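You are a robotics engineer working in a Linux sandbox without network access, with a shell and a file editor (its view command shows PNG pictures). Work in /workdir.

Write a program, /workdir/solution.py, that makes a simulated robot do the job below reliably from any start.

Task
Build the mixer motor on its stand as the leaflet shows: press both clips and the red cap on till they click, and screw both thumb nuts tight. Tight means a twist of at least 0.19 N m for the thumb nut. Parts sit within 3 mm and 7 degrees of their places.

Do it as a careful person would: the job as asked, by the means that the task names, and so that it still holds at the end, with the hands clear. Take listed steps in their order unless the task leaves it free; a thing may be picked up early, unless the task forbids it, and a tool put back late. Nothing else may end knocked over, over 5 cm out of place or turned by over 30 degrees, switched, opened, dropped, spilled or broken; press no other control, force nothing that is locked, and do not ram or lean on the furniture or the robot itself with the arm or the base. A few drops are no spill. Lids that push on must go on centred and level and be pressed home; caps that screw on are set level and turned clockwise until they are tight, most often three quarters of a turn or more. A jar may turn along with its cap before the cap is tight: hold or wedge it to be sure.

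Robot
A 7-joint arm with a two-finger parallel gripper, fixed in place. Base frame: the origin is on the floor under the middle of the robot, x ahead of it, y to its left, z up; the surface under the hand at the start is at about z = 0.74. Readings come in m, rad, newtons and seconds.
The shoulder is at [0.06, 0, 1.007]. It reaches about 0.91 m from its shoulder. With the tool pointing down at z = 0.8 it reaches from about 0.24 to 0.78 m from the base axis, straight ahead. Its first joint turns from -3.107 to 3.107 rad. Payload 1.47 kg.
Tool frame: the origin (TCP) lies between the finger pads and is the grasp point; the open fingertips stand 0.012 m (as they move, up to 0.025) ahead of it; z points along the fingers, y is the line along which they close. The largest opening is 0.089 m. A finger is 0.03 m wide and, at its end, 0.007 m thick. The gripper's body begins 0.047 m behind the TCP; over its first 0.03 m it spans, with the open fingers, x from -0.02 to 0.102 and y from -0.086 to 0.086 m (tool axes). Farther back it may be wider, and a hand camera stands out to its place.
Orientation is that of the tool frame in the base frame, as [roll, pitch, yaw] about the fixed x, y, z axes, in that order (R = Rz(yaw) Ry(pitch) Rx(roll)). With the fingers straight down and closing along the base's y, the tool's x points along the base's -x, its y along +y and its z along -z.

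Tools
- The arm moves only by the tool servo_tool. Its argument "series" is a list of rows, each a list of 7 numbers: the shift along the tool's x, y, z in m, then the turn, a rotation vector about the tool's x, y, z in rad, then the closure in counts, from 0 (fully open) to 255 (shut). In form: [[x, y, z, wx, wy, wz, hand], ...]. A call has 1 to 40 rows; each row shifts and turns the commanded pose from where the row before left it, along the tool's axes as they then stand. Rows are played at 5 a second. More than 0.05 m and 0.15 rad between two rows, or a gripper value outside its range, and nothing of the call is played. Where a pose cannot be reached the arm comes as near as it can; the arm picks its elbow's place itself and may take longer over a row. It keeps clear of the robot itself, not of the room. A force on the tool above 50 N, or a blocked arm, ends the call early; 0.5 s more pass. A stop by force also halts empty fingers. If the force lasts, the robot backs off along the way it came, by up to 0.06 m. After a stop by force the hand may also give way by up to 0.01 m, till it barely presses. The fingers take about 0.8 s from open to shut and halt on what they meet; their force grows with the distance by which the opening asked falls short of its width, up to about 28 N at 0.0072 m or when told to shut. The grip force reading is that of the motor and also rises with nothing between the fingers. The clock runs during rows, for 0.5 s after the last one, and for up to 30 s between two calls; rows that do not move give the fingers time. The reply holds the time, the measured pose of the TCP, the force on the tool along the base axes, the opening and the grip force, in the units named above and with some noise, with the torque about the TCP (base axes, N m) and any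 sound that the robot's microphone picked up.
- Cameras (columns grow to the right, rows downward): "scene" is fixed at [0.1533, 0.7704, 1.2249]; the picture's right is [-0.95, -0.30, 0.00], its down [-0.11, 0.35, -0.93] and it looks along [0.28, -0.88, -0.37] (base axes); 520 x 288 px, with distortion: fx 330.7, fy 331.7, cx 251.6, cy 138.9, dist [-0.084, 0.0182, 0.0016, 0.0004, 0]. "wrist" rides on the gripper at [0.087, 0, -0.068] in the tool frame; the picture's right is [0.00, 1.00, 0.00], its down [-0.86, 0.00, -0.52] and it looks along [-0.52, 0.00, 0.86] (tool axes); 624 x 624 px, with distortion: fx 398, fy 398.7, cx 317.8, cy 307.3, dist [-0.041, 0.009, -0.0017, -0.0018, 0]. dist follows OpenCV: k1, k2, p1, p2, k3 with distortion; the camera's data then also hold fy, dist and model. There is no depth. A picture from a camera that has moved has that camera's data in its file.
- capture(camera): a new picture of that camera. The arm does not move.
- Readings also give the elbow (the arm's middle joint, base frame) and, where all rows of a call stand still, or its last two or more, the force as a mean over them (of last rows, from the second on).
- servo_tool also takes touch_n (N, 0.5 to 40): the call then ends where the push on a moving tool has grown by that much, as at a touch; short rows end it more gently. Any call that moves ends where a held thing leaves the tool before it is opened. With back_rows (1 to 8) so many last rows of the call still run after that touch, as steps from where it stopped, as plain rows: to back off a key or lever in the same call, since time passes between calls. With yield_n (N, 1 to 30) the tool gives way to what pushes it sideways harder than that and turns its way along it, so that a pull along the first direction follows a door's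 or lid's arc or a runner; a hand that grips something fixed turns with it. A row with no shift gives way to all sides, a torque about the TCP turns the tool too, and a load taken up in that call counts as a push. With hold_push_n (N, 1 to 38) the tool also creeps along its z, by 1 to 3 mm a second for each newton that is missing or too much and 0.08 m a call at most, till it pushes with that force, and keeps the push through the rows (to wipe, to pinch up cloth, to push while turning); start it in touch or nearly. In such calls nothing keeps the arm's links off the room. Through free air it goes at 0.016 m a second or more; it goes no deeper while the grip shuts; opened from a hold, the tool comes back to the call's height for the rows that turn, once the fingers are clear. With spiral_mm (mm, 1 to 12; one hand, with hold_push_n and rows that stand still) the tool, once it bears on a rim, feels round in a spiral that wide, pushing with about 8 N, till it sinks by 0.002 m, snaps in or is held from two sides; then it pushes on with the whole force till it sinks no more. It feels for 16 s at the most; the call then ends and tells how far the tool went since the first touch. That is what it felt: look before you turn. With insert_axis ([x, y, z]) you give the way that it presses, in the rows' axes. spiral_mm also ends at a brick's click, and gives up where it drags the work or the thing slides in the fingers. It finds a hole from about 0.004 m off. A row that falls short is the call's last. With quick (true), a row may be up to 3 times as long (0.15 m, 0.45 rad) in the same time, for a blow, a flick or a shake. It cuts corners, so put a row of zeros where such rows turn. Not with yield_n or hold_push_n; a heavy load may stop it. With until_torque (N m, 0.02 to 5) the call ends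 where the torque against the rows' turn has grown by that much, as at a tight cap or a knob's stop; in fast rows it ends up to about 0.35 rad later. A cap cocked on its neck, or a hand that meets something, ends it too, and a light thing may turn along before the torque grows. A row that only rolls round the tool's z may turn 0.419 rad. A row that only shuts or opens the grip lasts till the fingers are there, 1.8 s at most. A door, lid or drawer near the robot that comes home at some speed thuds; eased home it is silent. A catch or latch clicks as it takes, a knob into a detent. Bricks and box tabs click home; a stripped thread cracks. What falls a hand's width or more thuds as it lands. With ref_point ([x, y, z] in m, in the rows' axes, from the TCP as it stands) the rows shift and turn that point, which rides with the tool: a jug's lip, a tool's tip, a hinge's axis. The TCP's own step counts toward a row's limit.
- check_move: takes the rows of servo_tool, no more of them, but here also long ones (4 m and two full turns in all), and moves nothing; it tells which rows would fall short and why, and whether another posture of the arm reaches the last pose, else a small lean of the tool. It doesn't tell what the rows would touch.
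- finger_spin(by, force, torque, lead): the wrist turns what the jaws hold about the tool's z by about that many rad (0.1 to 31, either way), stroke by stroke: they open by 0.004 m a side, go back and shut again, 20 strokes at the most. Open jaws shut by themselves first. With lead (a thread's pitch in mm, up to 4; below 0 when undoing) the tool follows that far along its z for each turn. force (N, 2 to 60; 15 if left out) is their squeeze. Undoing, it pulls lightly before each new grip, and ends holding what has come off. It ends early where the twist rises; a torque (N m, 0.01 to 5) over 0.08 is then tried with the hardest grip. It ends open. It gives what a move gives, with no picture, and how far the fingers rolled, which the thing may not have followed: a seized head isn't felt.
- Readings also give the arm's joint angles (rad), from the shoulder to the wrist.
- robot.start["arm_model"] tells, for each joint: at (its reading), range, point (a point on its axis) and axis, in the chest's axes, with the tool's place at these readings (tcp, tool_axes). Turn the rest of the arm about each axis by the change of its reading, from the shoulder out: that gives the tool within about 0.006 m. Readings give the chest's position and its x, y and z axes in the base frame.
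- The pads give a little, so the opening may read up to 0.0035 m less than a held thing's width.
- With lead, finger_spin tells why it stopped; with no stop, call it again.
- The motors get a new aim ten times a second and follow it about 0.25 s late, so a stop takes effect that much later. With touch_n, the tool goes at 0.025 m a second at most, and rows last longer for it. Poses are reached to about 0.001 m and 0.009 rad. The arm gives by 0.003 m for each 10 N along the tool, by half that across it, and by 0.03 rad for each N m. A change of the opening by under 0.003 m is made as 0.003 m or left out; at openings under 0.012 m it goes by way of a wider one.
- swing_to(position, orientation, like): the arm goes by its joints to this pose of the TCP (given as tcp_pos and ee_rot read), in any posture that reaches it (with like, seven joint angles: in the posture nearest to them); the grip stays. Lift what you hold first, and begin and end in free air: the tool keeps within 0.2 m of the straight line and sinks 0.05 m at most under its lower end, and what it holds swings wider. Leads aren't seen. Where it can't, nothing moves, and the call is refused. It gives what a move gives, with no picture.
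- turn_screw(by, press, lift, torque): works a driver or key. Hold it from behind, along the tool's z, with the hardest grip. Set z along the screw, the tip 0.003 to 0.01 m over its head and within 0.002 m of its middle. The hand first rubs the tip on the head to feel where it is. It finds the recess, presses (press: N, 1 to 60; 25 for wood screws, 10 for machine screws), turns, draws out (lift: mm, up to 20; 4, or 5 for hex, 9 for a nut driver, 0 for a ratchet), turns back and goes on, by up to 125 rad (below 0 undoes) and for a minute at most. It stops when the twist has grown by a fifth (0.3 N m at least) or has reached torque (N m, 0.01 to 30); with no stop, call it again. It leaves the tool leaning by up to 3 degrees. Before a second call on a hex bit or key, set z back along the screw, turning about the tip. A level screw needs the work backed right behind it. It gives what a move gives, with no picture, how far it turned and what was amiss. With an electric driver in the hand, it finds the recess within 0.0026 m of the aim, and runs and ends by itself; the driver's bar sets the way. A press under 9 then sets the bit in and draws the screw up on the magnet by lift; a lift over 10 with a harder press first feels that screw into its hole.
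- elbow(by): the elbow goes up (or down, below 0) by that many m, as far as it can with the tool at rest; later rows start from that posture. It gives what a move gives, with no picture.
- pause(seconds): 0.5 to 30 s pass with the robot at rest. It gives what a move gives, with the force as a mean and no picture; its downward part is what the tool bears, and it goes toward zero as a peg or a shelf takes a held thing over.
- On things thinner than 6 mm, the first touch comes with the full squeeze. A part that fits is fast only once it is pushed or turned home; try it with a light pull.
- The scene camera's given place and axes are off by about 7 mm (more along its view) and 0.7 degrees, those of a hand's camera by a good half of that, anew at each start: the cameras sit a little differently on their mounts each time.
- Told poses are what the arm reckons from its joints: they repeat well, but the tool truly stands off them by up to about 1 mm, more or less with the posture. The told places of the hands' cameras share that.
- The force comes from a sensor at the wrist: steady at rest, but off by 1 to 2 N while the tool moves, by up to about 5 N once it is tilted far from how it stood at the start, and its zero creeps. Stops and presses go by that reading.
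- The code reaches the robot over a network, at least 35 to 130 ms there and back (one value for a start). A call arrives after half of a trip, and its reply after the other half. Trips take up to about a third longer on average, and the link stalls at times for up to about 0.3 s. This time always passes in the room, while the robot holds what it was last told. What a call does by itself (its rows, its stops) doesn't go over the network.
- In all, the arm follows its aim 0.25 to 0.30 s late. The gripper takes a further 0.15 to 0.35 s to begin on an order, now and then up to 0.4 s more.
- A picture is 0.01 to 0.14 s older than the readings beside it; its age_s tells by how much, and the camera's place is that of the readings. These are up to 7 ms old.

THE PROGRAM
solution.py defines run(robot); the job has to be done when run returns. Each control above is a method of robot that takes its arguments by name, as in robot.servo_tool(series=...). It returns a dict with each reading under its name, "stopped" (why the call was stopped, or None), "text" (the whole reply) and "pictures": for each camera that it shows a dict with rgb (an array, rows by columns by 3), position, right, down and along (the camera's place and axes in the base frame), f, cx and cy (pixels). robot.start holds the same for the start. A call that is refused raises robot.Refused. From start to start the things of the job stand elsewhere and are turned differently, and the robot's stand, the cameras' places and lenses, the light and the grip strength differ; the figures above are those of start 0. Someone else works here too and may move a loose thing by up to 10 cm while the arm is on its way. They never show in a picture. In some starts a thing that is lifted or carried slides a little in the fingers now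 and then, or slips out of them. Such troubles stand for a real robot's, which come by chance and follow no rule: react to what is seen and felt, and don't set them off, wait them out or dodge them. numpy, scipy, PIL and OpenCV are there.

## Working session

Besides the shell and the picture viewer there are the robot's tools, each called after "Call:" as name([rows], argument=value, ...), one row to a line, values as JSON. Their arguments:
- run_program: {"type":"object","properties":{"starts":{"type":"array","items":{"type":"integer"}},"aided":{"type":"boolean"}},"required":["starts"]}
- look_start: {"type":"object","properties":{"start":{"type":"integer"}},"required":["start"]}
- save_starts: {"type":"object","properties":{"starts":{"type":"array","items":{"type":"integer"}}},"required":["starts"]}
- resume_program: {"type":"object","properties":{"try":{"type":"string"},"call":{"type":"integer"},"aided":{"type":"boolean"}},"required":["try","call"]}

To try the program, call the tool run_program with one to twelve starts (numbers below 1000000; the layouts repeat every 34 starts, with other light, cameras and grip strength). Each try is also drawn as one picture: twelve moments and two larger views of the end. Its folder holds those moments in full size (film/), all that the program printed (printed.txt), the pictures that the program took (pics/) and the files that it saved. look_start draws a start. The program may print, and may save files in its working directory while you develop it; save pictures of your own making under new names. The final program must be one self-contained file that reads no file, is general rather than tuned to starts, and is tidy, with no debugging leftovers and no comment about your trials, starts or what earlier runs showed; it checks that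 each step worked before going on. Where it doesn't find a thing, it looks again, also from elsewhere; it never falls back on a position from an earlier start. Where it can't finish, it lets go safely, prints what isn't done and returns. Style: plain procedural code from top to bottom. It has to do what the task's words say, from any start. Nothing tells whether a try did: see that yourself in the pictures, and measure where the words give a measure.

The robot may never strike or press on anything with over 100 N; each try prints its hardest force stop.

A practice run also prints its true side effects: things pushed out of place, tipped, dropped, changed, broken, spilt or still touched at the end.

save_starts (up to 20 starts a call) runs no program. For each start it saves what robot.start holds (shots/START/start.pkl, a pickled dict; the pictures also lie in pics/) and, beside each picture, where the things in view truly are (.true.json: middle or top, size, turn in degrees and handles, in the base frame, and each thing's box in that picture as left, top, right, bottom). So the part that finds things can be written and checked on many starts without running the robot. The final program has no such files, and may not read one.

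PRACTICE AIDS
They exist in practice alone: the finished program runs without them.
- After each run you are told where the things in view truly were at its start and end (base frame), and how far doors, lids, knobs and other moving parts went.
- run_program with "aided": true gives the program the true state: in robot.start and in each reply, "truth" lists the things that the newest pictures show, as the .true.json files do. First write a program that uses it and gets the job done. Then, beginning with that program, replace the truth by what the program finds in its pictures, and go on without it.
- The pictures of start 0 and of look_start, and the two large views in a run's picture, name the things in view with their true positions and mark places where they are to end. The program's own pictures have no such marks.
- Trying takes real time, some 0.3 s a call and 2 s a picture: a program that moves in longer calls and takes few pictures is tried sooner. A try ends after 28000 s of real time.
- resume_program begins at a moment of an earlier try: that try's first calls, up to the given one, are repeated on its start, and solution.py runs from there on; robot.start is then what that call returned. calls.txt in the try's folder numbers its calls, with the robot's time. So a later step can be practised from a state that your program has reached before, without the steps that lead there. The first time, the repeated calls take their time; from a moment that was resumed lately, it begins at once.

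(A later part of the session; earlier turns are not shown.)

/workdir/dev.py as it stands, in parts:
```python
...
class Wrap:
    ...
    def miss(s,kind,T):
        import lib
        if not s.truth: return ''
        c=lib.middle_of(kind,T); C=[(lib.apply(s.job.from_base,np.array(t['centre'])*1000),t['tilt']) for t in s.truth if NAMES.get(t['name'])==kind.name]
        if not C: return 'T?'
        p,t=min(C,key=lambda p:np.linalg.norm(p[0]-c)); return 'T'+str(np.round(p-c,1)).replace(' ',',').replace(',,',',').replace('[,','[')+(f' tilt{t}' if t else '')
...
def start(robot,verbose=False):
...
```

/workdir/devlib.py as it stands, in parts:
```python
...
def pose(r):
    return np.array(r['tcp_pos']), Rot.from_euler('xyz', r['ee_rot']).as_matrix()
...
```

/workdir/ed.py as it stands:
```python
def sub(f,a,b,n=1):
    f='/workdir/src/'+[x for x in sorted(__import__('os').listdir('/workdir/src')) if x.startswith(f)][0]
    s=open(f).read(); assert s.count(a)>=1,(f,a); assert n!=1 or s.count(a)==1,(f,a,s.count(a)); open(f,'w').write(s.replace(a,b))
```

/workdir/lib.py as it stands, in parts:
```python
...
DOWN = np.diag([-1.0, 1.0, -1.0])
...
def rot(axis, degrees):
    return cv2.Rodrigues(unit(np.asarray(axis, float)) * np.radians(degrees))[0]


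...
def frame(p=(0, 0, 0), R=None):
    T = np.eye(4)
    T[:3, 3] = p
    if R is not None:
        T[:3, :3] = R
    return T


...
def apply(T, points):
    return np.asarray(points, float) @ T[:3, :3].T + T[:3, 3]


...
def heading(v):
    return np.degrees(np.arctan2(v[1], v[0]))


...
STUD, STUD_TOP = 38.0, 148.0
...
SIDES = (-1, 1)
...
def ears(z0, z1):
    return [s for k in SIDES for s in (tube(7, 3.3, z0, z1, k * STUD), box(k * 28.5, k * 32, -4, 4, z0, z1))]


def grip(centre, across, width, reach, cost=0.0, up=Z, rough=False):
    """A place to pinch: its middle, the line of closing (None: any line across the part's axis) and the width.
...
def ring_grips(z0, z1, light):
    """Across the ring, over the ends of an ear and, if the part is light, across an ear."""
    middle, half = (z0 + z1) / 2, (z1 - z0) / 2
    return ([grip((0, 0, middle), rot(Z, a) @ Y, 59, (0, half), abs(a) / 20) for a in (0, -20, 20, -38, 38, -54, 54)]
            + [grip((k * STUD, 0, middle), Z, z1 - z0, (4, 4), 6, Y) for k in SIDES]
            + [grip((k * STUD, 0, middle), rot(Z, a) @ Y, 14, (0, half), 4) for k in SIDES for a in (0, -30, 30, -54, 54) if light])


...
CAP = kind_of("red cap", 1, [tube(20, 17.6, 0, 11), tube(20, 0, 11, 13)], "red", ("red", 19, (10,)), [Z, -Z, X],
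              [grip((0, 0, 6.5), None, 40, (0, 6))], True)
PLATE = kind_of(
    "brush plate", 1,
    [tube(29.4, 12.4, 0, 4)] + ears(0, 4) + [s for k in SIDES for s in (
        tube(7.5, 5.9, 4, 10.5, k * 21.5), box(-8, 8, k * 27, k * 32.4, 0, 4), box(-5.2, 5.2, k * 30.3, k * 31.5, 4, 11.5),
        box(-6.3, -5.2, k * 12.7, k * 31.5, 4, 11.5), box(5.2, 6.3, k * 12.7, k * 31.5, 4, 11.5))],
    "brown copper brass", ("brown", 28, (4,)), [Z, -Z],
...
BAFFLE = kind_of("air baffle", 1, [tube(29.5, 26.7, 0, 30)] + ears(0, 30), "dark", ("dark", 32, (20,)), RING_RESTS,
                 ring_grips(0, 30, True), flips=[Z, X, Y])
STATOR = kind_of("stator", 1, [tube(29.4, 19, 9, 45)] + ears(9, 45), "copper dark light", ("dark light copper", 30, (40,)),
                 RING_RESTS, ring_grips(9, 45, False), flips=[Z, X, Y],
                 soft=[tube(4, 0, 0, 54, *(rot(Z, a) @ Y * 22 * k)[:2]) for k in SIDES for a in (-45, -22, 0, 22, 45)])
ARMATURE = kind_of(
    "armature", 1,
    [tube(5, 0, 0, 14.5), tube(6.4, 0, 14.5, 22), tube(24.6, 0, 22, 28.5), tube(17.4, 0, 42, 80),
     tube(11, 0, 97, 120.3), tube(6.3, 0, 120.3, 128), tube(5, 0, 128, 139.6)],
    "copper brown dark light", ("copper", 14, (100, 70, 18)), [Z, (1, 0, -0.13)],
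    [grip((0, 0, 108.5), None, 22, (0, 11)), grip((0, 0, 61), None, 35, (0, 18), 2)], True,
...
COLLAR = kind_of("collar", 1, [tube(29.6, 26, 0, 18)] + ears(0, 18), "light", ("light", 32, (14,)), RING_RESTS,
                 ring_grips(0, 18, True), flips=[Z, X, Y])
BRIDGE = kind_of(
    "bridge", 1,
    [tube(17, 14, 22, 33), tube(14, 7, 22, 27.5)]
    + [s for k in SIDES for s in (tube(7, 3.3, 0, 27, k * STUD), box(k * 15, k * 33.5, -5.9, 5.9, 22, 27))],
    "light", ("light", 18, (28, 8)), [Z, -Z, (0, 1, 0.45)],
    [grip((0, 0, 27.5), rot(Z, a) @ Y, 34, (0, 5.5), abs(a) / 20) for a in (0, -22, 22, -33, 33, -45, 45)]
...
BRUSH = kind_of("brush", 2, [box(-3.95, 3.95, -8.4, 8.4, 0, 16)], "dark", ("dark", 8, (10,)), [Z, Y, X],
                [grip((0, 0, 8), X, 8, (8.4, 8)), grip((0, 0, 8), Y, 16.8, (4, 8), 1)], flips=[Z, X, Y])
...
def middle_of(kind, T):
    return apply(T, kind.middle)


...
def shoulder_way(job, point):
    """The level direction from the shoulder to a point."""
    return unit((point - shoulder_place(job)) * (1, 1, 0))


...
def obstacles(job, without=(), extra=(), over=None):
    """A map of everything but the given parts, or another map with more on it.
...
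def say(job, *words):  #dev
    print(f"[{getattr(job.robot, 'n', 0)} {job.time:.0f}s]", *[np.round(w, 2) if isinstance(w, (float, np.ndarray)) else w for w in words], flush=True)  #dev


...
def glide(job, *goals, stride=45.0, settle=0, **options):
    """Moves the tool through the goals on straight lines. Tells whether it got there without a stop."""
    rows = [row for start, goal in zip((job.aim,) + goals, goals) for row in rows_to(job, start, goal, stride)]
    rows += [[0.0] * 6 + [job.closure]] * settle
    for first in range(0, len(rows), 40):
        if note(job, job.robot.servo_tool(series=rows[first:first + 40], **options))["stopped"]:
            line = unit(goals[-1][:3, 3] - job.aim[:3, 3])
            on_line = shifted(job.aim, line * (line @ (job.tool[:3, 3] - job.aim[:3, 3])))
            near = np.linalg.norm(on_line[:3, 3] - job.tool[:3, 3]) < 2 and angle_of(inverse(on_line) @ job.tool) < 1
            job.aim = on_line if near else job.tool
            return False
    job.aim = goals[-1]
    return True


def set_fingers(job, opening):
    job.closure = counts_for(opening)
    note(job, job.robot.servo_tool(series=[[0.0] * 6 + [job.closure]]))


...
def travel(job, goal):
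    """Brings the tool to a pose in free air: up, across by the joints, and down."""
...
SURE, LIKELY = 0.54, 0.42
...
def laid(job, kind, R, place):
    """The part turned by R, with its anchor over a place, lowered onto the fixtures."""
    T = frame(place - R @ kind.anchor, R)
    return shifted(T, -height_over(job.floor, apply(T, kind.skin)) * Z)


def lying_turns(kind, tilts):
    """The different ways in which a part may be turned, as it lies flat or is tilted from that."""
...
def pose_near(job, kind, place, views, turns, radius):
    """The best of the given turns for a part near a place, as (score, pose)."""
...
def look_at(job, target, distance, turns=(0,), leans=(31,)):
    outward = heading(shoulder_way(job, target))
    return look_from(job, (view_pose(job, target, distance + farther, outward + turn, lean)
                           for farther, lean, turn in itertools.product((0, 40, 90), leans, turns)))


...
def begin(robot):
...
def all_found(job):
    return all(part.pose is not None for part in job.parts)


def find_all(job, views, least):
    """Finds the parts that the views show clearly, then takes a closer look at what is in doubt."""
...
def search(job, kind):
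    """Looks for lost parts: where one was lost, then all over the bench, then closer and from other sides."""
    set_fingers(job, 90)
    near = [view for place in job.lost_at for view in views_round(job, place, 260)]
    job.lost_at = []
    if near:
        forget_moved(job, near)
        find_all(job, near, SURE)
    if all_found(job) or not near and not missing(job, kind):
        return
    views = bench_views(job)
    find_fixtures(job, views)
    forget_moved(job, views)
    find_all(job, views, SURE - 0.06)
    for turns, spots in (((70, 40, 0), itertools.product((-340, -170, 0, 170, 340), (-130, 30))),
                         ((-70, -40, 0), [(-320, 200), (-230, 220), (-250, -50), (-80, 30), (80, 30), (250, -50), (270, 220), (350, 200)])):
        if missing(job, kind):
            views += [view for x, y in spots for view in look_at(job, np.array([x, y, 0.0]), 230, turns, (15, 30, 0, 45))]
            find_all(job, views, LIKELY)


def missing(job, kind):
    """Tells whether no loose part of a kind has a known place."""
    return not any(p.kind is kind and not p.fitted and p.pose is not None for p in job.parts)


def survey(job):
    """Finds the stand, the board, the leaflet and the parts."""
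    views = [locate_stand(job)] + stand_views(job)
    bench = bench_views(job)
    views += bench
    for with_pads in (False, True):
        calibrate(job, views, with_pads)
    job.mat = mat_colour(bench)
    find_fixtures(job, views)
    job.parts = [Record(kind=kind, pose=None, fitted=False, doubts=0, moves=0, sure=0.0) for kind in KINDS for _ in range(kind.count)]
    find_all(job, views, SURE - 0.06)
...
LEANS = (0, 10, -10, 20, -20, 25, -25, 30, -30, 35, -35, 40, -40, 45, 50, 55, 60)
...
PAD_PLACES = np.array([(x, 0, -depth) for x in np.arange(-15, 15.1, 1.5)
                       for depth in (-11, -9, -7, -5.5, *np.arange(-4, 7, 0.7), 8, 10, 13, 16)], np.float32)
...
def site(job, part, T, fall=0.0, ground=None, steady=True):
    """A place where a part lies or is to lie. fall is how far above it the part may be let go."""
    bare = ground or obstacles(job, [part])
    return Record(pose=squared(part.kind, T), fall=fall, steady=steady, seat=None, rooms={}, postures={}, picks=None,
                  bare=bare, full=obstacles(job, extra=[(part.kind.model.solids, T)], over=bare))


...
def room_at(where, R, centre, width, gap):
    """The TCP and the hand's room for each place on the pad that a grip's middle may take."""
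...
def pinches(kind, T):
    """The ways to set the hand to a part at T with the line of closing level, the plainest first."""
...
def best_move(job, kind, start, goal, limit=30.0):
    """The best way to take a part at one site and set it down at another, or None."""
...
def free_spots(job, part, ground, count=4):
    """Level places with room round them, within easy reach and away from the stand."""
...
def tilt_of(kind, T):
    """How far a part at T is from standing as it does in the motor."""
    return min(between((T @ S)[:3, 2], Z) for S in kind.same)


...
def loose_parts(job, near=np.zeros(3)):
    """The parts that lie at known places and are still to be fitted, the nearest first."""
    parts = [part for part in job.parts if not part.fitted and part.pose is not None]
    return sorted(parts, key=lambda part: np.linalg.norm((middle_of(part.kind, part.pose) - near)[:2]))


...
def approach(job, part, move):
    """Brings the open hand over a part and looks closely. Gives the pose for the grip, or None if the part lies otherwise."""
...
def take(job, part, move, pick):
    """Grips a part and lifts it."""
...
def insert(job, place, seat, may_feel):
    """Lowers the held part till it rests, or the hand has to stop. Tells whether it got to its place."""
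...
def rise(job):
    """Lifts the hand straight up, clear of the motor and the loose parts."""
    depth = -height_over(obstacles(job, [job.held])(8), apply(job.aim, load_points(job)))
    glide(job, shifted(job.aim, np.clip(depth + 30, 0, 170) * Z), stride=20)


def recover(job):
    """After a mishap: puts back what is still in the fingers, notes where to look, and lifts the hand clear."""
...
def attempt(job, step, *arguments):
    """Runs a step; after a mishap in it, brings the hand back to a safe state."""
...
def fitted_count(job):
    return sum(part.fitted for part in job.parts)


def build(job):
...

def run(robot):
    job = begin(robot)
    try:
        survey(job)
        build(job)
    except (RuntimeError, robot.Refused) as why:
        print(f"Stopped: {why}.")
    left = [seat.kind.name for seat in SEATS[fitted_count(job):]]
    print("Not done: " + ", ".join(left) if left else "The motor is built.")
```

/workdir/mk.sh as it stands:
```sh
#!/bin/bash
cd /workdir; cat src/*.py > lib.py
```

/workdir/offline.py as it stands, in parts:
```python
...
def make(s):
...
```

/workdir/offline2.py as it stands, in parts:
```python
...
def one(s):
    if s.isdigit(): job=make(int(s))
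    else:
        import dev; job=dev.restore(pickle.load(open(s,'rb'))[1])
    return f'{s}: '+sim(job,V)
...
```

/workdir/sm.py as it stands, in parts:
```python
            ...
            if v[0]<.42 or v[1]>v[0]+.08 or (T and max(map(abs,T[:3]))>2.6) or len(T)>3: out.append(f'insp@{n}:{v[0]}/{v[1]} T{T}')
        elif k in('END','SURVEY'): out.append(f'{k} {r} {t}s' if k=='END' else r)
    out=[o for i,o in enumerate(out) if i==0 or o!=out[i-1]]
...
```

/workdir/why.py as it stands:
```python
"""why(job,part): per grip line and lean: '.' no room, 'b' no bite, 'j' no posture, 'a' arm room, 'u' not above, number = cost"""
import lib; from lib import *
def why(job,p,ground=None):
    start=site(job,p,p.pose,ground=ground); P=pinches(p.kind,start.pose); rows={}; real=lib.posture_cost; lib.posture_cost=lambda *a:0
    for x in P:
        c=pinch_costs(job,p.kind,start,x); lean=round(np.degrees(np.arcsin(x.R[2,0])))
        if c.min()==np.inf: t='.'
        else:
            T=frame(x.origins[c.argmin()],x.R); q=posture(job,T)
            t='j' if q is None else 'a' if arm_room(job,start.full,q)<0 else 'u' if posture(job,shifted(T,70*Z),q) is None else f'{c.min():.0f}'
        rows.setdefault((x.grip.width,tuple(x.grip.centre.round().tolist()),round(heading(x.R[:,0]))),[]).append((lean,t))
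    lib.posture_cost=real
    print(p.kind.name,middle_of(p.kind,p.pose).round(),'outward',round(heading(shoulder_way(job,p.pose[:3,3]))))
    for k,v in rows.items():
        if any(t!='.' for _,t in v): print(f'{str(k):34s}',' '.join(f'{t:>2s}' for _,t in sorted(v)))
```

```bash
cd /workdir && python - <<'E'
from ed import sub
sub('20',"[grip((0, 0, 9), None, 10.6, (0, 9))], True, [X])","[grip((0, 0, 9), None, 10.6, (0, 9)), grip((0, 0, 9), Z, 18, (3, 3), 3, Y)], True, [X])")
sub('20',"grip((0, 0, 8), Y, 16.8, (4, 8), 1)], flips","grip((0, 0, 8), Y, 16.8, (4, 8), 1), grip((0, 0, 8), Z, 16, (4, 8), 3, Y)], flips")
sub('60','''        width, beside, _ = high - low
        found.append(grip(kind.middle + axes @ (low + high) / 2 + up, axes[:, 0], width, (beside / 4, 0), 8 + width / 10, up, True))''','''        width, beside, height = (high - low).round(1).tolist()
        centre = kind.middle + axes @ (low + high) / 2 + (height / 2 - 2.5) * up
        found.append(grip(centre, axes[:, 0], width, (beside / 4, 0), 8 + width / 10, up, True))''')
E
sed -i "s/import dev; job=dev.restore(pickle.load(open(s,'rb'))\[1\])/import dev; job=dev.restore(pickle.load(open(s,'rb'))[1]); [setattr(p,'moves',0) for p in job.parts]/" offline2.py
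./mk.sh; export OMP_NUM_THREADS=1; time python offline2.py 16 29 31 runs/022_start19/cp_0.pkl runs/022_start19/cp_8.pkl 2>&1 | cut -c1-420; time python lying.py 1 2 3 4 5 12 14 2>&1 | cut -c1-330
```

```text
16: brush>rest(19 w16 L55>35 t90>90) | brush>rest(12 w8 L40>50 t90>0) [20s]
29: nut>rest(14 w25 L10>50 t150>90) | FAIL brush at [-204.  195.    8.] t0 nut>rest(11 w25 L40>50 t90>0) [22s]
31: | choke>rest(6 w18 L0>0 t90>90) choke(16 w11 L60>30 t90>0) choke>rest(16 w11 L45>45) brush>rest(9 w16 L10>10 t90>90) brush>rest(21 w17 L30>60 t90>0) [28s]
runs/022_start19/cp_0.pkl: brush>rest(17 w18R L0>0) | bearing(17 w26 L50>50) choke>rest(8 w11 L10>10 t90>90) choke(16 w11 L60>30 t90>0) nut>rest(15 w12 L50>40 t180>90) nut>rest(11 w25 L50>40 t90>0) [32s]
runs/022_start19/cp_8.pkl: FAIL brush at [ 6. 42. 14.] t0 nut>rest(15 w12 L50>40 t180>90) nut>rest(11 w25 L50>40 t90>0) [22s]
armature [ 1.   0.  -0.1] ['c12w22L40>57,0s', 'c13w22L40>57,0s', 'c12w22L50>47,0s', 'c4w22L0>15,c13w22L50>47,1s', 'c12w22L40>57,0s']
air baffle [0.6 0.8 0. ] ['c16w59L50>40,c6w59L0>0,3s', 'c15w59L50>40,c6w59L0>0,3s', 'c16w59L50>40,c6w59L0>0,3s', 'c15w59L50>40,c6w59L0>0,3s', 'c16w59L50>40,c6w59L0>0,3s']
air baffle [0.3 1.  0. ] ['c8w30L10>8,c16w59L50>40,c6w59L0>0,4s', 'c9w30L10>8,c16w59L50>40,c6w59L0>0,4s', 'c9w30L0>18,c16w59L50>40,c6w59L0>0,3s', 'c9w30L10>8,c16w59L50>40,c6w59L0>0,3s', 'c8w30L10>8,c16w59L50>40,c6w59L0>0,4s']
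air baffle [0. 1. 0.] ['c9w30L20>16,c16w59L50>40,c6w59L0>0,4s', 'c10w30L20>16,c16w59L50>40,c6w59L0>0,4s', 'c9w30L20>16,c16w59L50>40,c6w59L0>0,4s', 'c10w30L20>16,c16w59L50>40,c6w59L0>0,4s', 'c10w30L20>16,c16w59L50>40,c6w59L0>0,4s']
stator [0.6 0.8 0. ] ['c17w59L55>35,c3w59L0>0,1s', 'c17w59L55>35,c3w59L0>0,1s', 'c16w59L55>35,c3w59L0>0,1s', 'c8w36L0>0,c17w59L55>35,c3w59L0>0,2s', 'c8w36L0>0,c17w59L55>35,c3w59L0>0,2s']
stator [0.3 1.  0. ] ['c8w36L10>8,c17w59L55>35,c3w59L0>0,1s', 'c9w36L10>8,c17w59L55>35,c3w59L0>0,1s', 'c9w36L0>18,c17w59L55>35,c3w59L0>0,1s', 'c9w36L10>8,c17w59L55>35,c3w59L0>0,1s', 'c8w36L10>8,c17w59L55>35,c3w59L0>0,1s']
stator [0. 1. 0.] ['c9w36L20>16,c17w59L55>35,c3w59L0>0,1s', 'c10w36L20>16,c17w59L55>35,c3w59L0>0,1s', 'c9w36L20>16,c17w59L55>35,c3w59L0>0,1s', 'c10w36L20>16,c17w59L55>35,c3w59L0>0,2s', 'c10w36L20>16,c17w59L55>35,c3w59L0>0,1s']
collar [0.6 0.8 0. ] ['c16w59L50>40,c2w59L0>0,1s', 'c15w59L50>40,c2w59L0>0,1s', 'c15w59L40>50,c2w59L0>0,1s', 'c15w59L50>40,c2w59L0>0,1s', 'c15w59L40>50,c2w59L0>0,1s']
collar [0.3 1.  0. ] ['c8w18L10>8,c15w59L50>40,c2w59L0>0,2s', 'c9w18L10>8,c15w59L50>40,c2w59L0>0,2s', 'c9w18L0>18,c15w59L50>40,c2w59L0>0,2s', 'c9w18L10>8,c15w59L50>40,c2w59L0>0,2s', 'c8w18L10>8,c15w59L50>40,c2w59L0>0,2s']
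collar [0. 1. 0.] ['c9w18L20>16,c15w59L50>40,c2w59L0>0,2s', 'c10w18L20>16,c15w59L50>40,c2w59L0>0,2s', 'c9w18L20>16,c15w59L50>40,c2w59L0>0,2s', 'c10w18L20>16,c15w59L50>40,c2w59L0>0,2s', 'c10w18L20>16,c15w59L50>40,c2w59L0>0,2s']
brush plate [-0. -0. -1.] ['c16w65L60>45,c2w65L0>0,1s', 'c17w65L60>45,c2w65L0>0,1s', 'c21w65L50>55,c2w65L0>0,1s', 'c17w65L60>45,c2w65L0>0,0s', 'c17w65L60>45,c2w65L0>0,0s']
bridge [-0. -0. -1.] ['c19w14L40>59,c19w34L35>31,2s', 'c18w14L40>59,c19w34L35>31,3s', 'c18w14L40>59,c19w34L35>31,3s', 'c18w14L40>59,c19w34L35>31,3s', 'c18w14L40>59,c19w34L35>31,2s']
bridge [0.  0.9 0.4] ['c21w34L10>56,c2w34L0>0,1s', 'c18w34L35>31,1s', 'c22w34L0>66,1s', 'c19w34L35>31,1s', 'c19w34L35>31,1s']
red cap [-0. -0. -1.] ['c12w40L50>40,c10w40L45>45,3s', 'c12w40L50>40,c10w40L45>45,3s', 'c12w40L50>40,c10w40L45>45,3s', 'c12w40L50>40,c10w40L45>45,3s', 'c12w40L50>40,c10w40L45>45,3s']
red cap [1. 0. 0.] ['c10w40L40>50,0s', 'c11w40L45>45,0s', 'c10w40L45>45,0s', 'c5w40L10>18,c11w40L45>45,1s', 'c10w40L40>50,0s']
real	1m11.086s
user	2m5.049s
sys	0m0.352s

real	1m18.992s
user	2m13.024s
sys	0m0.420s
```

```bash
cd /workdir && python - <<'E'
from ed import sub
sub('20','''def ring_grips(z0, z1, light):
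    """Across the ring, over the ends of an ear and, if the part is light, across an ear."""
    middle, half = (z0 + z1) / 2, (z1 - z0) / 2
    return ([grip((0, 0, middle), rot(Z, a) @ Y, 59, (0, half), abs(a) / 20) for a in (0, -20, 20, -38, 38, -54, 54)]
            + [grip((k * STUD, 0, middle), Z, z1 - z0, (4, 4), 6, Y) for k in SIDES]
            + [grip((k * STUD, 0, middle), rot(Z, a) @ Y, 14, (0, half), 4) for k in SIDES for a in (0, -30, 30, -54, 54) if light])
''','''def ring_grips(height, half, rim):
    """Across a ring, over its two ends at the radius rim, and across its ears."""
    return ([grip((0, 0, height / 2), rot(Z, a) @ Y, 59, (0, half), abs(a) / 20) for a in (0, -20, 20, -38, 38, -54, 54)]
            + [grip((0, k * rim, height / 2), Z, height, (3, 1), 6, Y) for k in SIDES]
            + [grip((k * STUD, 0, height / 2), rot(Z, a) @ Y, 14, (0, half), 4) for k in SIDES for a in (0, -30, 30, -54, 54)])
''')
sub('20',"ring_grips(0, 30, True)","ring_grips(30, 15, 26)")
sub('20',"ring_grips(0, 18, True)","ring_grips(18, 9, 26)")
sub('20',"ring_grips(9, 45, False)","ring_grips(54, 18, 19)[:9]")
sub('60','''                found += [Record(grip=grip_, line=line, R=np.c_[np.cross(y, z), y, z] @ rot(Y, lean), costs=None,
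                                 cost=grip_.cost + (lean / 22) ** 2 + 8 * abs(y[2])) for lean in LEANS]''','''                sag = 0.25 * np.linalg.norm(T[:2, :3] @ (grip_.centre - kind.middle)) * (kind is ARMATURE)
                found += [Record(grip=grip_, line=line, R=np.c_[np.cross(y, z), y, z] @ rot(Y, lean), costs=None,
                                 cost=grip_.cost + (lean / 22) ** 2 + 8 * abs(y[2]) + sag) for lean in LEANS]''')
sub('45','''    best = pose_near(job, kind, place, shown, lying_turns(kind, (0,)), radius)
''','''    turns, best = lying_turns(kind, (0,)), (0.0, None)
    for some in ([R for R in turns if R[2, 2] > 0.99], [R for R in turns if R[2, 2] <= 0.99]) if kind.radius > 25 else [turns]:
        if best[0] < SURE + 0.05:
            best = max(best, pose_near(job, kind, place, shown, some, radius), key=lambda pair: pair[0])
''')
E
./mk.sh; export OMP_NUM_THREADS=1; python lying.py 1 3 4 2>&1 | cut -c1-230; cat > t34.py <<'E'
from why import *; import offline
job=offline.make(29)
p=[p for p in job.parts if p.kind is BRUSH][0]
w=site(job,p,p.pose)
for x in pinches(BRUSH,w.pose):
    o,room,a=room_at(w,x.R,apply(w.pose,x.grip.centre),x.grip.width,3)
    if (room>0).any() and abs(x.R[1,1])>0.9:
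        P=PAD_PLACES[room>0]; j=np.argmin(P[:,2])
        print(x.grip.width,round(heading(x.R[:,0])),round(np.degrees(np.arcsin(x.R[2,0]))),P[j][[0,2]],len(P),end=' | ')
E
python t34.py | cut -c1-1500
```

```text
armature [ 1.   0.  -0.1] ['c17w35L40>57,1s', 'c18w35L35>62,1s', 'c17w35L40>57,1s', 'c8w35L0>15,c18w35L35>62,1s', 'c17w35L40>57,0s']
stator [0.6 0.8 0. ] ['c17w59L55>35,c3w59L0>0,1s', 'c17w59L55>35,c3w59L0>0,1s', 'c16w59L55>35,c3w59L0>0,1s', 'c8w54L0>0,c17w59L55>35,c3w59L0>0,2s', 'c7w54L0>0,c17w59L55>35,c3w59L0>0,2s']
stator [0.3 1.  0. ] ['c8w54L10>8,c17w59L55>35,c3w59L0>0,1s', 'c9w54L10>8,c17w59L55>35,c3w59L0>0,1s', 'c8w54L10>8,c17w59L55>35,c3w59L0>0,1s', 'c8w54L10>8,c17w59L55>35,c3w59L0>0,1s', 'c8w54L10>8,c17w59L55>35,c3w59L0>0,1s']
stator [0. 1. 0.] ['c9w54L20>16,c17w59L55>35,c3w59L0>0,1s', 'c9w54L20>16,c17w59L55>35,c3w59L0>0,1s', 'c9w54L20>16,c17w59L55>35,c3w59L0>0,1s', 'c10w54L20>16,c17w59L55>35,c3w59L0>0,2s', 'c9w54L20>16,c17w59L55>35,c3w59L0>0,1s']
collar [0.6 0.8 0. ] ['c16w59L50>40,c2w59L0>0,1s', 'c15w59L50>40,c2w59L0>0,1s', 'c15w59L40>50,c2w59L0>0,1s', 'c15w59L50>40,c2w59L0>0,1s', 'c15w59L40>50,c2w59L0>0,1s']
collar [0.3 1.  0. ] ['c8w18L10>8,c15w59L50>40,c2w59L0>0,2s', 'c9w18L10>8,c15w59L50>40,c2w59L0>0,2s', 'c9w18L10>8,c15w59L50>40,c2w59L0>0,2s', 'c8w18L10>8,c15w59L50>40,c2w59L0>0,2s', 'c8w18L10>8,c15w59L50>40,c2w59L0>0,2s']
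collar [0. 1. 0.] ['c9w18L20>16,c15w59L50>40,c2w59L0>0,2s', 'c10w18L20>16,c15w59L50>40,c2w59L0>0,2s', 'c9w18L20>16,c15w59L50>40,c2w59L0>0,2s', 'c10w18L20>16,c15w59L50>40,c2w59L0>0,2s', 'c9w18L20>16,c15w59L50>40,c2w59L0>0,2s']
15.2 160 -20 [-15.   -1.6] 24 | 17.5 175 -20 [-10.5  -4.4] 91 | 18.3 -155 -20 [-15.   -2.3] 29 | 18.5 -170 -20 [-12.   -3.7] 71 | 15.2 160 -25 [-9. -3.] 93 | 17.5 175 -25 [-7.5 -3.7] 117 | 18.3 -155 -25 [-10.5  -2.3] 72 | 18.5 -170 -25 [-7.5 -3.7] 117 | 15.2 160 -30 [-9.  -0.9] 74 | 17.5 175 -30 [-4.5 -3. ] 118 | 18.3 -155 -30 [-10.5   0.5] 57 | 18.5 -170 -30 [-6.  -2.3] 96 | 15.2 160 -35 [-7.5  0.5] 29 | 17.5 175 -35 [-4.5 -1.6] 96 | 18.3 -155 -35 [-9.   1.2] 43 | 18.5 -170 -35 [-6.  -0.9] 79 | 17.5 175 -40 [-4.5 -0.2] 79 | 17.5 -5 40 [13.5  9. ] 5 | 18.3 -155 -40 [-7.5  2.6] 43 | 18.5 -170 -40 [-4.5 -0.2] 79 | 18.5 10 40 [15.  9.] 3 | 17.5 -5 45 [3.  1.9] 51 | 18.3 25 45 [7.5 5.5] 19 | 18.5 10 45 [4.5 2.6] 42 | 17.5 -5 50 [ 1.5 -0.2] 77 | 18.3 25 50 [3.  3.3] 39 | 18.5 10 50 [ 1.5 -0.2] 77 | 17.5 -5 55 [-1.5 -0.9] 97 | 18.3 25 55 [3.  3.3] 34 | 18.5 10 55 [0.  0.5] 71 | 17.5 -5 60 [-1.5 -0.9] 94 | 18.3 25 60 [0.  2.6] 49 | 18.5 10 60 [-1.5 -0.9] 94 | 
```

```bash
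cd /workdir && python - <<'E'
from ed import sub
sub('60',"(beside / 4, 0)","(beside / 7, 0)")
E
./mk.sh; export OMP_NUM_THREADS=1; time python offline2.py 29 runs/022_start19/cp_8.pkl 2>&1 | cut -c1-420; sed -n 1,200p src/30_vision.py | grep -n "^def \|\"\"\"" | cut -c1-170
```

```text
29: nut>rest(14 w25 L10>50 t150>90) | brush>rest(21 w18R L20>20) nut>rest(11 w25 L40>50 t90>0) [17s]
runs/022_start19/cp_8.pkl: FAIL brush at [ 6. 42. 14.] t0 nut>rest(15 w12 L50>40 t180>90) nut>rest(11 w25 L50>40 t90>0) [22s]
3:def make_view(picture):
4:    """A picture with its told camera pose and a copy prepared for finding edges."""
14:def project(view, points):
25:def on_level(view, pixels, z):
26:    """Where the sight lines through pixels meet the level z."""
34:def in_picture(view, pixels, border=4):
38:def sample(image, pixels):
45:def unblocked(view, points):
46:    """Tells which points are in the picture and not behind the fingers or another known thing."""
54:def seen_edges(model, T, view):
55:    """The model's edge points that the view shows, in the model's axes, with the edges' directions."""
65:def edge_pixels(view, T, P, W):
71:def nearest_edges(view, pixels, normals, reach):
72:    """Offset, along each normal, of the clearest edge near a pixel, and how sure that edge is."""
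86:def nudged(T, step):
87:    """T moved by a shift (mm) and a turn (degrees) about its own origin, both in base axes."""
91:def edge_equations(view, T, P, W, reach):
92:    """How each edge pixel moves with the pose, how far it has to move, and its weight."""
101:def fit(model, T, views, slack, reaches=(5, 4, 3, 2, 2), axes=None, pivot=(0, 0, 0)):
102:    """Moves the pose T till the model's edges lie on the pictures' edges.
106:    """
126:def edge_field(view, blur):
127:    """For each pixel, how clearly an edge runs there and (as a doubled angle) which way it faces."""
136:def sweep(model, poses, views, radius, spacing, blur=1.0, ways=(X, Y)):
137:    """Slides each pose along the given ways; gives its best place there, best first, as (score, pose)."""
160:def plan_view(view, image, low, high, z, cell):
161:    """The picture laid flat on the level z, and the place of each of its cells."""
168:def find_stand(view, shoulder):
169:    """Finds the stand by its bright disc, then by all of its edges."""
real	0m23.194s
user	0m40.390s
sys	0m0.299s
```

```bash
cd /workdir && python - <<'E'
from ed import sub
sub('80','''def run(robot):
    job = begin(robot)
    try:
        survey(job)
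        build(job)
    except (RuntimeError, robot.Refused) as why:
        print(f"Stopped: {why}.")
''','''def stand_back(job):
    """Takes the open hand up and away from the work."""
    if job.held:
        recover(job)
    rise(job)
    set_fingers(job, 90)
    look_at(job, np.array([0, -60, 60.0]), 330, leans=(22, 10, 35))


def run(robot):
    job = begin(robot)
    if any(attempt(job, survey) for _ in range(2)):
        build(job)
    attempt(job, stand_back)
''')
sub('50','''    find_all(job, views, SURE - 0.06)
''','''    find_all(job, views, SURE - 0.06)
''',0)
s=open('src/50_look.py').read().rstrip('\n')+'\n    return True\n'
s=s.replace('"""Finds the stand, the board, the leaflet and the parts."""','"""Finds the stand, the board, the leaflet and the parts. Tells that it got through."""')
open('src/50_look.py','w').write(s)
sub('50','''    if all_found(job) or not near and not missing(job, kind):
        return
''','''    if all_found(job) and not any(p.kind is kind and p.doubts > 1 for p in loose_parts(job)) or not near and not missing(job, kind):
        return
''')
sub('80','''    left = [seat.kind.name''','''    left = [seat.kind.name''')
E
cat > exp_main.py <<'E'
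import sys; sys.path.insert(0,'/workdir')
import lib
from lib import *
import dev, traceback
np.set_printoptions(suppress=True,linewidth=200)
TUMBLE=False
def tumble(job,kind,rng):
    if job.lost_at: search(job,kind)
    part=next(p for p in job.parts if p.kind is kind)
    if part.pose is None: return True
    ground=obstacles(job,[part]); start=site(job,part,part.pose,ground=ground)
    for spot in free_spots(job,part,ground):
        goal=site(job,part,laid(job,kind,part.pose[:3,:3] if tilt_of(kind,part.pose)<5 else np.eye(3),spot),5.0,ground)
        move=best_move(job,kind,start,goal)
        if move: break
    else: return True
    pick=approach(job,part,move)
    if pick is None: return
    take(job,part,move,pick)
    R=rot(Z,heading(shoulder_way(job,spot))+180+rng.uniform(-30,30))@rot(Y,rng.uniform(*( (5,25) if kind is ARMATURE else (50,80))))@DOWN
    T=frame(spot+Z*(rng.uniform(70,130)+(60 if kind is ARMATURE else 0)),R)
    travel(job,T); job.held=None; part.pose=None; set_fingers(job,90); job.robot.pause(seconds=2)
    job.lost_at.append(spot); rise(job); search(job,kind)
    say(job,'DROPPED',kind.name,None if part.pose is None else (part.pose[2,:3],middle_of(kind,part.pose)-spot,job.robot.miss(kind,part.pose)))
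    return True
def run(robot):
    job=dev.start(robot)
    try:
        if not job.parts:
            any(attempt(job,survey) for _ in range(2))
            say(job,'SURVEY',[p.kind.name for p in job.parts if p.pose is None])
            if TUMBLE:
                rng=np.random.default_rng(int(abs(robot.start['tcp_pos'][1])*1e4))
                for kind in (ARMATURE,BAFFLE,STATOR,COLLAR,PLATE,BRIDGE,CAP):
                    any(attempt(job,tumble,kind,rng) for _ in range(3))
        build(job)
        attempt(job,stand_back)
    except Exception: traceback.print_exc(file=sys.stdout)
    say(job,'END',fitted_count(job))
    print(' '*3000+'.')
E
./mk.sh; sed 's/TUMBLE=False/TUMBLE=True/' exp_main.py > solution.py; sed -i "s/elif k in('END','SURVEY')/elif k=='DROPPED': out.append('DROP '+re.sub(r'array|[() ]','',r)[:90])\n        elif k in('END','SURVEY')/" sm.py; sed -n '/^def search/,/^def missing/p' src/50_look.py
```

```text
def search(job, kind):
    """Looks for lost parts: where one was lost, then all over the bench, then closer and from other sides."""
    set_fingers(job, 90)
    near = [view for place in job.lost_at for view in views_round(job, place, 260)]
    job.lost_at = []
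    if near:
        forget_moved(job, near)
        find_all(job, near, SURE)
    if all_found(job) and not any(p.kind is kind and p.doubts > 1 for p in loose_parts(job)) or not near and not missing(job, kind):
        return
    views = bench_views(job)
    find_fixtures(job, views)
    forget_moved(job, views)
    find_all(job, views, SURE - 0.06)
    for turns, spots in (((70, 40, 0), itertools.product((-340, -170, 0, 170, 340), (-130, 30))),
                         ((-70, -40, 0), [(-320, 200), (-230, 220), (-250, -50), (-80, 30), (80, 30), (250, -50), (270, 220), (350, 200)])):
        if missing(job, kind):
            views += [view for x, y in spots for view in look_at(job, np.array([x, y, 0.0]), 230, turns, (15, 30, 0, 45))]
            find_all(job, views, LIKELY)


def missing(job, kind):
```

Call:
run_program(starts=[66,67,36,37], aided=true)

```text
start 66: the program ran to its end; ended at 2531 s after 1650 calls; force stops 0; side effects: mot field on the floor; mot hood on the floor; picture: runs/023_start66/film.png
truly, at the start (base frame, m): motor bearing middle [0.262, 0.265, 0.744], turned -81.0 degrees; motor bearing middle [0.408, 0.214, 0.744], turned -83.0 degrees; mixer armature middle [0.359, 0.372, 0.819], turned 112.0 degrees; air baffle middle [0.434, 0.085, 0.755], turned 112.0 degrees; wound stator middle [0.61, 0.17, 0.767], turned -138.0 degrees; insulating collar middle [0.604, 0.034, 0.749], turned 52.0 degrees; brush plate middle [0.702, -0.016, 0.746], turned -71.0 degrees; motor brush middle [0.573, 0.256, 0.748], turned -81.0 degrees; copper choke middle [0.447, 0.411, 0.745], turned -114.0 degrees; bearing bridge middle [0.81, 0.19, 0.757], turned 108.0 degrees; brush clip middle [0.41, 0.283, 0.746], turned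 143.0 degrees; thumb nut middle [0.136, 0.581, 0.754], turned -117.0 degrees; brush clip middle [0.341, 0.205, 0.746], turned 112.0 degrees; thumb nut middle [0.163, 0.503, 0.763], turned -88.0 degrees; bearing cap middle [0.117, 0.461, 0.752], turned 13.0 degrees; motor leaflet middle [0.636, 0.419, 0.873], turned -45.0 degrees
truly, at the end (base frame, m): motor bearing middle [0.262, 0.265, 0.744], turned -81.0 degrees; mixer armature middle [0.481, 0.305, 0.817], turned 123.0 degrees; air baffle middle [0.48, 0.304, 0.777], turned 135.0 degrees; wound stator middle [0.266, 0.495, 0.027], turned 133.0 degrees; insulating collar middle [0.616, -0.027, 0.749], turned -24.0 degrees; brush plate middle [0.615, 0.065, 0.746], turned -164.0 degrees; motor brush middle [0.573, 0.256, 0.748], turned -81.0 degrees; copper choke middle [0.234, 0.493, 0.758], turned 12.0 degrees; copper choke middle [0.447, 0.411, 0.745], turned -114.0 degrees; bearing bridge middle [0.767, 0.153, 0.756], turned 68.0 degrees; brush clip middle [0.41, 0.283, 0.746], turned 143.0 degrees; thumb nut middle [0.136, 0.581, 0.754], turned -117.0 degrees; brush clip middle [0.341, 0.205, 0.746], turned 112.0 degrees; thumb nut middle [0.163, 0.501, 0.763], turned -88.0 degrees; motor leaflet middle [0.636, 0.419, 0.873], turned -45.0 degrees; motor parts board middle [0.282, 0.451, 0.753], turned -45.0 degrees
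                                                                                                                                                                                                                                                                                                                                                                                                                                                                                                                                                                                                                                                                                                                                                                                                                                                                                                                                                                                                                                                                                                                                                                                                                                                                                                                                                                                                                                                                                                                                                                                                                                                                                                                                                                                                                                                                                                                                                                                                                                                                                                                                                                                                                                                                                                                                                                                                                                                                                                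                                                                                                  .

start 67: the program ran to its end; ended at 3244 s after 1986 calls; force stops 0; side effects: mot baffle on the floor; picture: runs/023_start67/film.png
truly, at the start (base frame, m): motor bearing middle [0.393, 0.189, 0.744], turned 46.0 degrees; motor bearing middle [0.273, 0.651, 0.744], turned -23.0 degrees; mixer armature middle [0.182, 0.464, 0.819], turned 76.0 degrees; air baffle middle [0.441, 0.052, 0.755], turned -40.0 degrees; wound stator middle [0.726, 0.129, 0.767], turned -41.0 degrees; insulating collar middle [0.598, -0.1, 0.749], turned 119.0 degrees; brush plate middle [0.619, 0.041, 0.746], turned 15.0 degrees; motor brush middle [0.242, 0.61, 0.748], turned 48.0 degrees; copper choke middle [0.26, 0.458, 0.758], turned -22.0 degrees; motor brush middle [0.321, 0.208, 0.748], turned 172.0 degrees; copper choke middle [0.434, 0.378, 0.749], turned 160.0 degrees; bearing bridge middle [0.506, 0.162, 0.757], turned 38.0 degrees; brush clip middle [0.089, 0.487, 0.746], turned 155.0 degrees; thumb nut middle [0.394, 0.648, 0.754], turned -127.0 degrees; brush clip middle [0.374, 0.594, 0.746], turned 80.0 degrees; thumb nut middle [0.286, 0.369, 0.763], turned -22.0 degrees
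truly, at the end (base frame, m): motor bearing middle [0.273, 0.651, 0.744], turned -23.0 degrees; mixer armature middle [0.446, 0.269, 0.817], turned 35.0 degrees; wound stator middle [0.611, 0.041, 0.767], turned 70.0 degrees; insulating collar middle [0.542, 0.003, 0.749], turned -62.0 degrees; brush plate middle [0.635, -0.097, 0.746], turned 96.0 degrees; motor brush middle [0.242, 0.61, 0.748], turned 48.0 degrees; copper choke middle [0.26, 0.458, 0.758], turned -22.0 degrees; motor brush middle [0.321, 0.208, 0.748], turned 172.0 degrees; copper choke middle [0.434, 0.378, 0.749], turned 160.0 degrees; bearing bridge middle [0.506, 0.162, 0.757], turned 40.0 degrees; brush clip middle [0.089, 0.487, 0.746], turned 155.0 degrees; thumb nut middle [0.394, 0.648, 0.754], turned -127.0 degrees; brush clip middle [0.374, 0.594, 0.746], turned 80.0 degrees; thumb nut middle [0.286, 0.369, 0.763], turned -22.0 degrees; bearing cap middle [0.158, 0.39, 0.756], turned -152.0 degrees; motor leaflet middle [0.593, 0.388, 0.873], turned -45.0 degrees
                                                                                                                                                                                                                                                                                                                                                                                                                                                                                                                                                                                                                                                                                                                                                                                                                                                                                                                                                                                                                                                                                                                                                                                                                                                                                                                                                                                       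                                                                                                                                                                                                                                                                                                                                                                                                                                                                                                                                                                                                                                                                                                                                                                                                                                                                                                                                                                                                                                                                                                                                                                                                           .

start 36: the program ran to its end; ended at 1851 s after 1050 calls; force stops 0; side effects: none; picture: runs/023_start36/film.png
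truly, at the start (base frame, m): motor bearing middle [0.235, 0.42, 0.744], turned -57.0 degrees; motor bearing middle [0.101, 0.489, 0.753], turned 77.0 degrees; mixer armature middle [-0.071, 0.611, 0.81], turned -58.0 degrees; air baffle middle [0.29, 0.312, 0.755], turned -51.0 degrees; wound stator middle [0.42, 0.252, 0.767], turned -130.0 degrees; insulating collar middle [0.375, 0.386, 0.749], turned 84.0 degrees; brush plate middle [0.659, 0.372, 0.746], turned -84.0 degrees; motor brush middle [0.189, 0.38, 0.748], turned 88.0 degrees; copper choke middle [0.135, 0.813, 0.749], turned -107.0 degrees; motor brush middle [0.024, 0.779, 0.748], turned -97.0 degrees; copper choke middle [0.192, 0.468, 0.749], turned -122.0 degrees; bearing bridge middle [0.559, 0.277, 0.757], turned 171.0 degrees; brush clip middle [0.136, 0.518, 0.755], turned -137.0 degrees; thumb nut middle [-0.001, 0.672, 0.763], turned 72.0 degrees; brush clip middle [0.409, 0.467, 0.746], turned -176.0 degrees; thumb nut middle [-0.009, 0.565, 0.754], turned -39.0 degrees
truly, at the end (base frame, m): mixer armature middle [0.304, 0.481, 0.817], turned -180.0 degrees; air baffle middle [0.305, 0.481, 0.777], turned -45.0 degrees; wound stator middle [0.304, 0.481, 0.81], turned 135.0 degrees; insulating collar middle [0.305, 0.481, 0.837], turned 135.0 degrees; brush plate middle [0.305, 0.481, 0.852], turned 135.0 degrees; motor brush middle [0.29, 0.466, 0.859], turned -45.0 degrees; motor brush middle [0.319, 0.495, 0.859], turned 135.0 degrees; bearing bridge middle [0.304, 0.48, 0.867], turned 135.0 degrees; brush clip middle [0.319, 0.496, 0.863], turned 135.0 degrees; thumb nut middle [0.331, 0.454, 0.892], turned 46.0 degrees; brush clip middle [0.29, 0.466, 0.863], turned 135.0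 degrees; thumb nut middle [0.277, 0.508, 0.892], turned -83.0 degrees; bearing cap middle [0.304, 0.48, 0.885], turned -145.0 degrees; motor leaflet middle [0.453, 0.604, 0.873], turned -46.0 degrees; motor parts board middle [0.106, 0.629, 0.753], turned -45.0 degrees
                                                                                                                                                                                                                                                                                                                                                                                                                                                                                                                                                                                                                                                                                                                                                                                                                                                                                                                                                                                                                                                                                                                                                                                                                                                                                                                                                                                                                                                                                                                                                                                                                                                                                                                                                                                                                                                                                                                                                                                                                                                                                                                                                                                                                 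                                                                                                                                                                                                                                                                                                                                                                                 .

start 37: the program ran to its end; ended at 3084 s after 1887 calls; force stops 0; side effects: none; picture: runs/023_start37/film.png
truly, at the start (base frame, m): motor bearing middle [0.521, 0.508, 0.753], turned -144.0 degrees; motor bearing middle [0.672, 0.464, 0.744], turned -42.0 degrees; mixer armature middle [0.736, 0.512, 0.81], turned -162.0 degrees; air baffle middle [0.376, 0.036, 0.755], turned -130.0 degrees; wound stator middle [0.483, 0.048, 0.767], turned -78.0 degrees; insulating collar middle [0.421, -0.131, 0.749], turned -165.0 degrees; brush plate middle [0.71, -0.163, 0.746], turned -85.0 degrees; motor brush middle [0.477, 0.579, 0.748], turned -103.0 degrees; copper choke middle [0.57, 0.244, 0.749], turned -63.0 degrees; motor brush middle [0.359, 0.579, 0.748], turned -13.0 degrees; copper choke middle [0.355, 0.166, 0.749], turned -69.0 degrees; bearing bridge middle [0.526, -0.112, 0.757], turned -121.0 degrees; brush clip middle [0.34, 0.301, 0.746], turned 116.0 degrees; thumb nut middle [0.586, 0.562, 0.754], turned 72.0 degrees; brush clip middle [0.333, 0.263, 0.746], turned 51.0 degrees; thumb nut middle [0.472, 0.215, 0.76], turned -74.0 degrees
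truly, at the end (base frame, m): motor bearing middle [0.524, 0.527, 0.753], turned -130.0 degrees; mixer armature middle [0.505, 0.175, 0.817], turned 80.0 degrees; air baffle middle [0.505, 0.175, 0.777], turned 91.0 degrees; wound stator middle [0.505, 0.175, 0.81], turned 91.0 degrees; insulating collar middle [0.505, 0.176, 0.837], turned -90.0 degrees; brush plate middle [0.505, 0.176, 0.852], turned -90.0 degrees; motor brush middle [0.485, 0.175, 0.859], turned -90.0 degrees; copper choke middle [0.505, 0.197, 0.86], turned 24.0 degrees; motor brush middle [0.526, 0.176, 0.859], turned -90.0 degrees; copper choke middle [0.505, 0.154, 0.86], turned -62.0 degrees; bearing bridge middle [0.416, 0.408, 0.762], turned -127.0 degrees; brush clip middle [0.526, 0.176, 0.863], turned -90.0 degrees; thumb nut middle [0.586, 0.562, 0.754], turned 72.0 degrees; brush clip middle [0.484, 0.176, 0.863], turned -90.0 degrees; thumb nut middle [0.472, 0.215, 0.76], turned -74.0 degrees; bearing cap middle [0.479, -0.158, 0.747], turned -155.0 degrees
                                                                                                                                                                                                                                                                                                                                                                                                                                                                                                                                                                                                                                                                                                                                                                                                                                                                                                                                                                                                                                                                                                                                                                                                                                                                                                                                                                                         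                                                                                                                                                                                                                                                                                                                                                                                                                                                                                                                                                                                                                                                                                                                                                                                                                                                                                                                                                                                                                                                                                                                                                                                                         .
```

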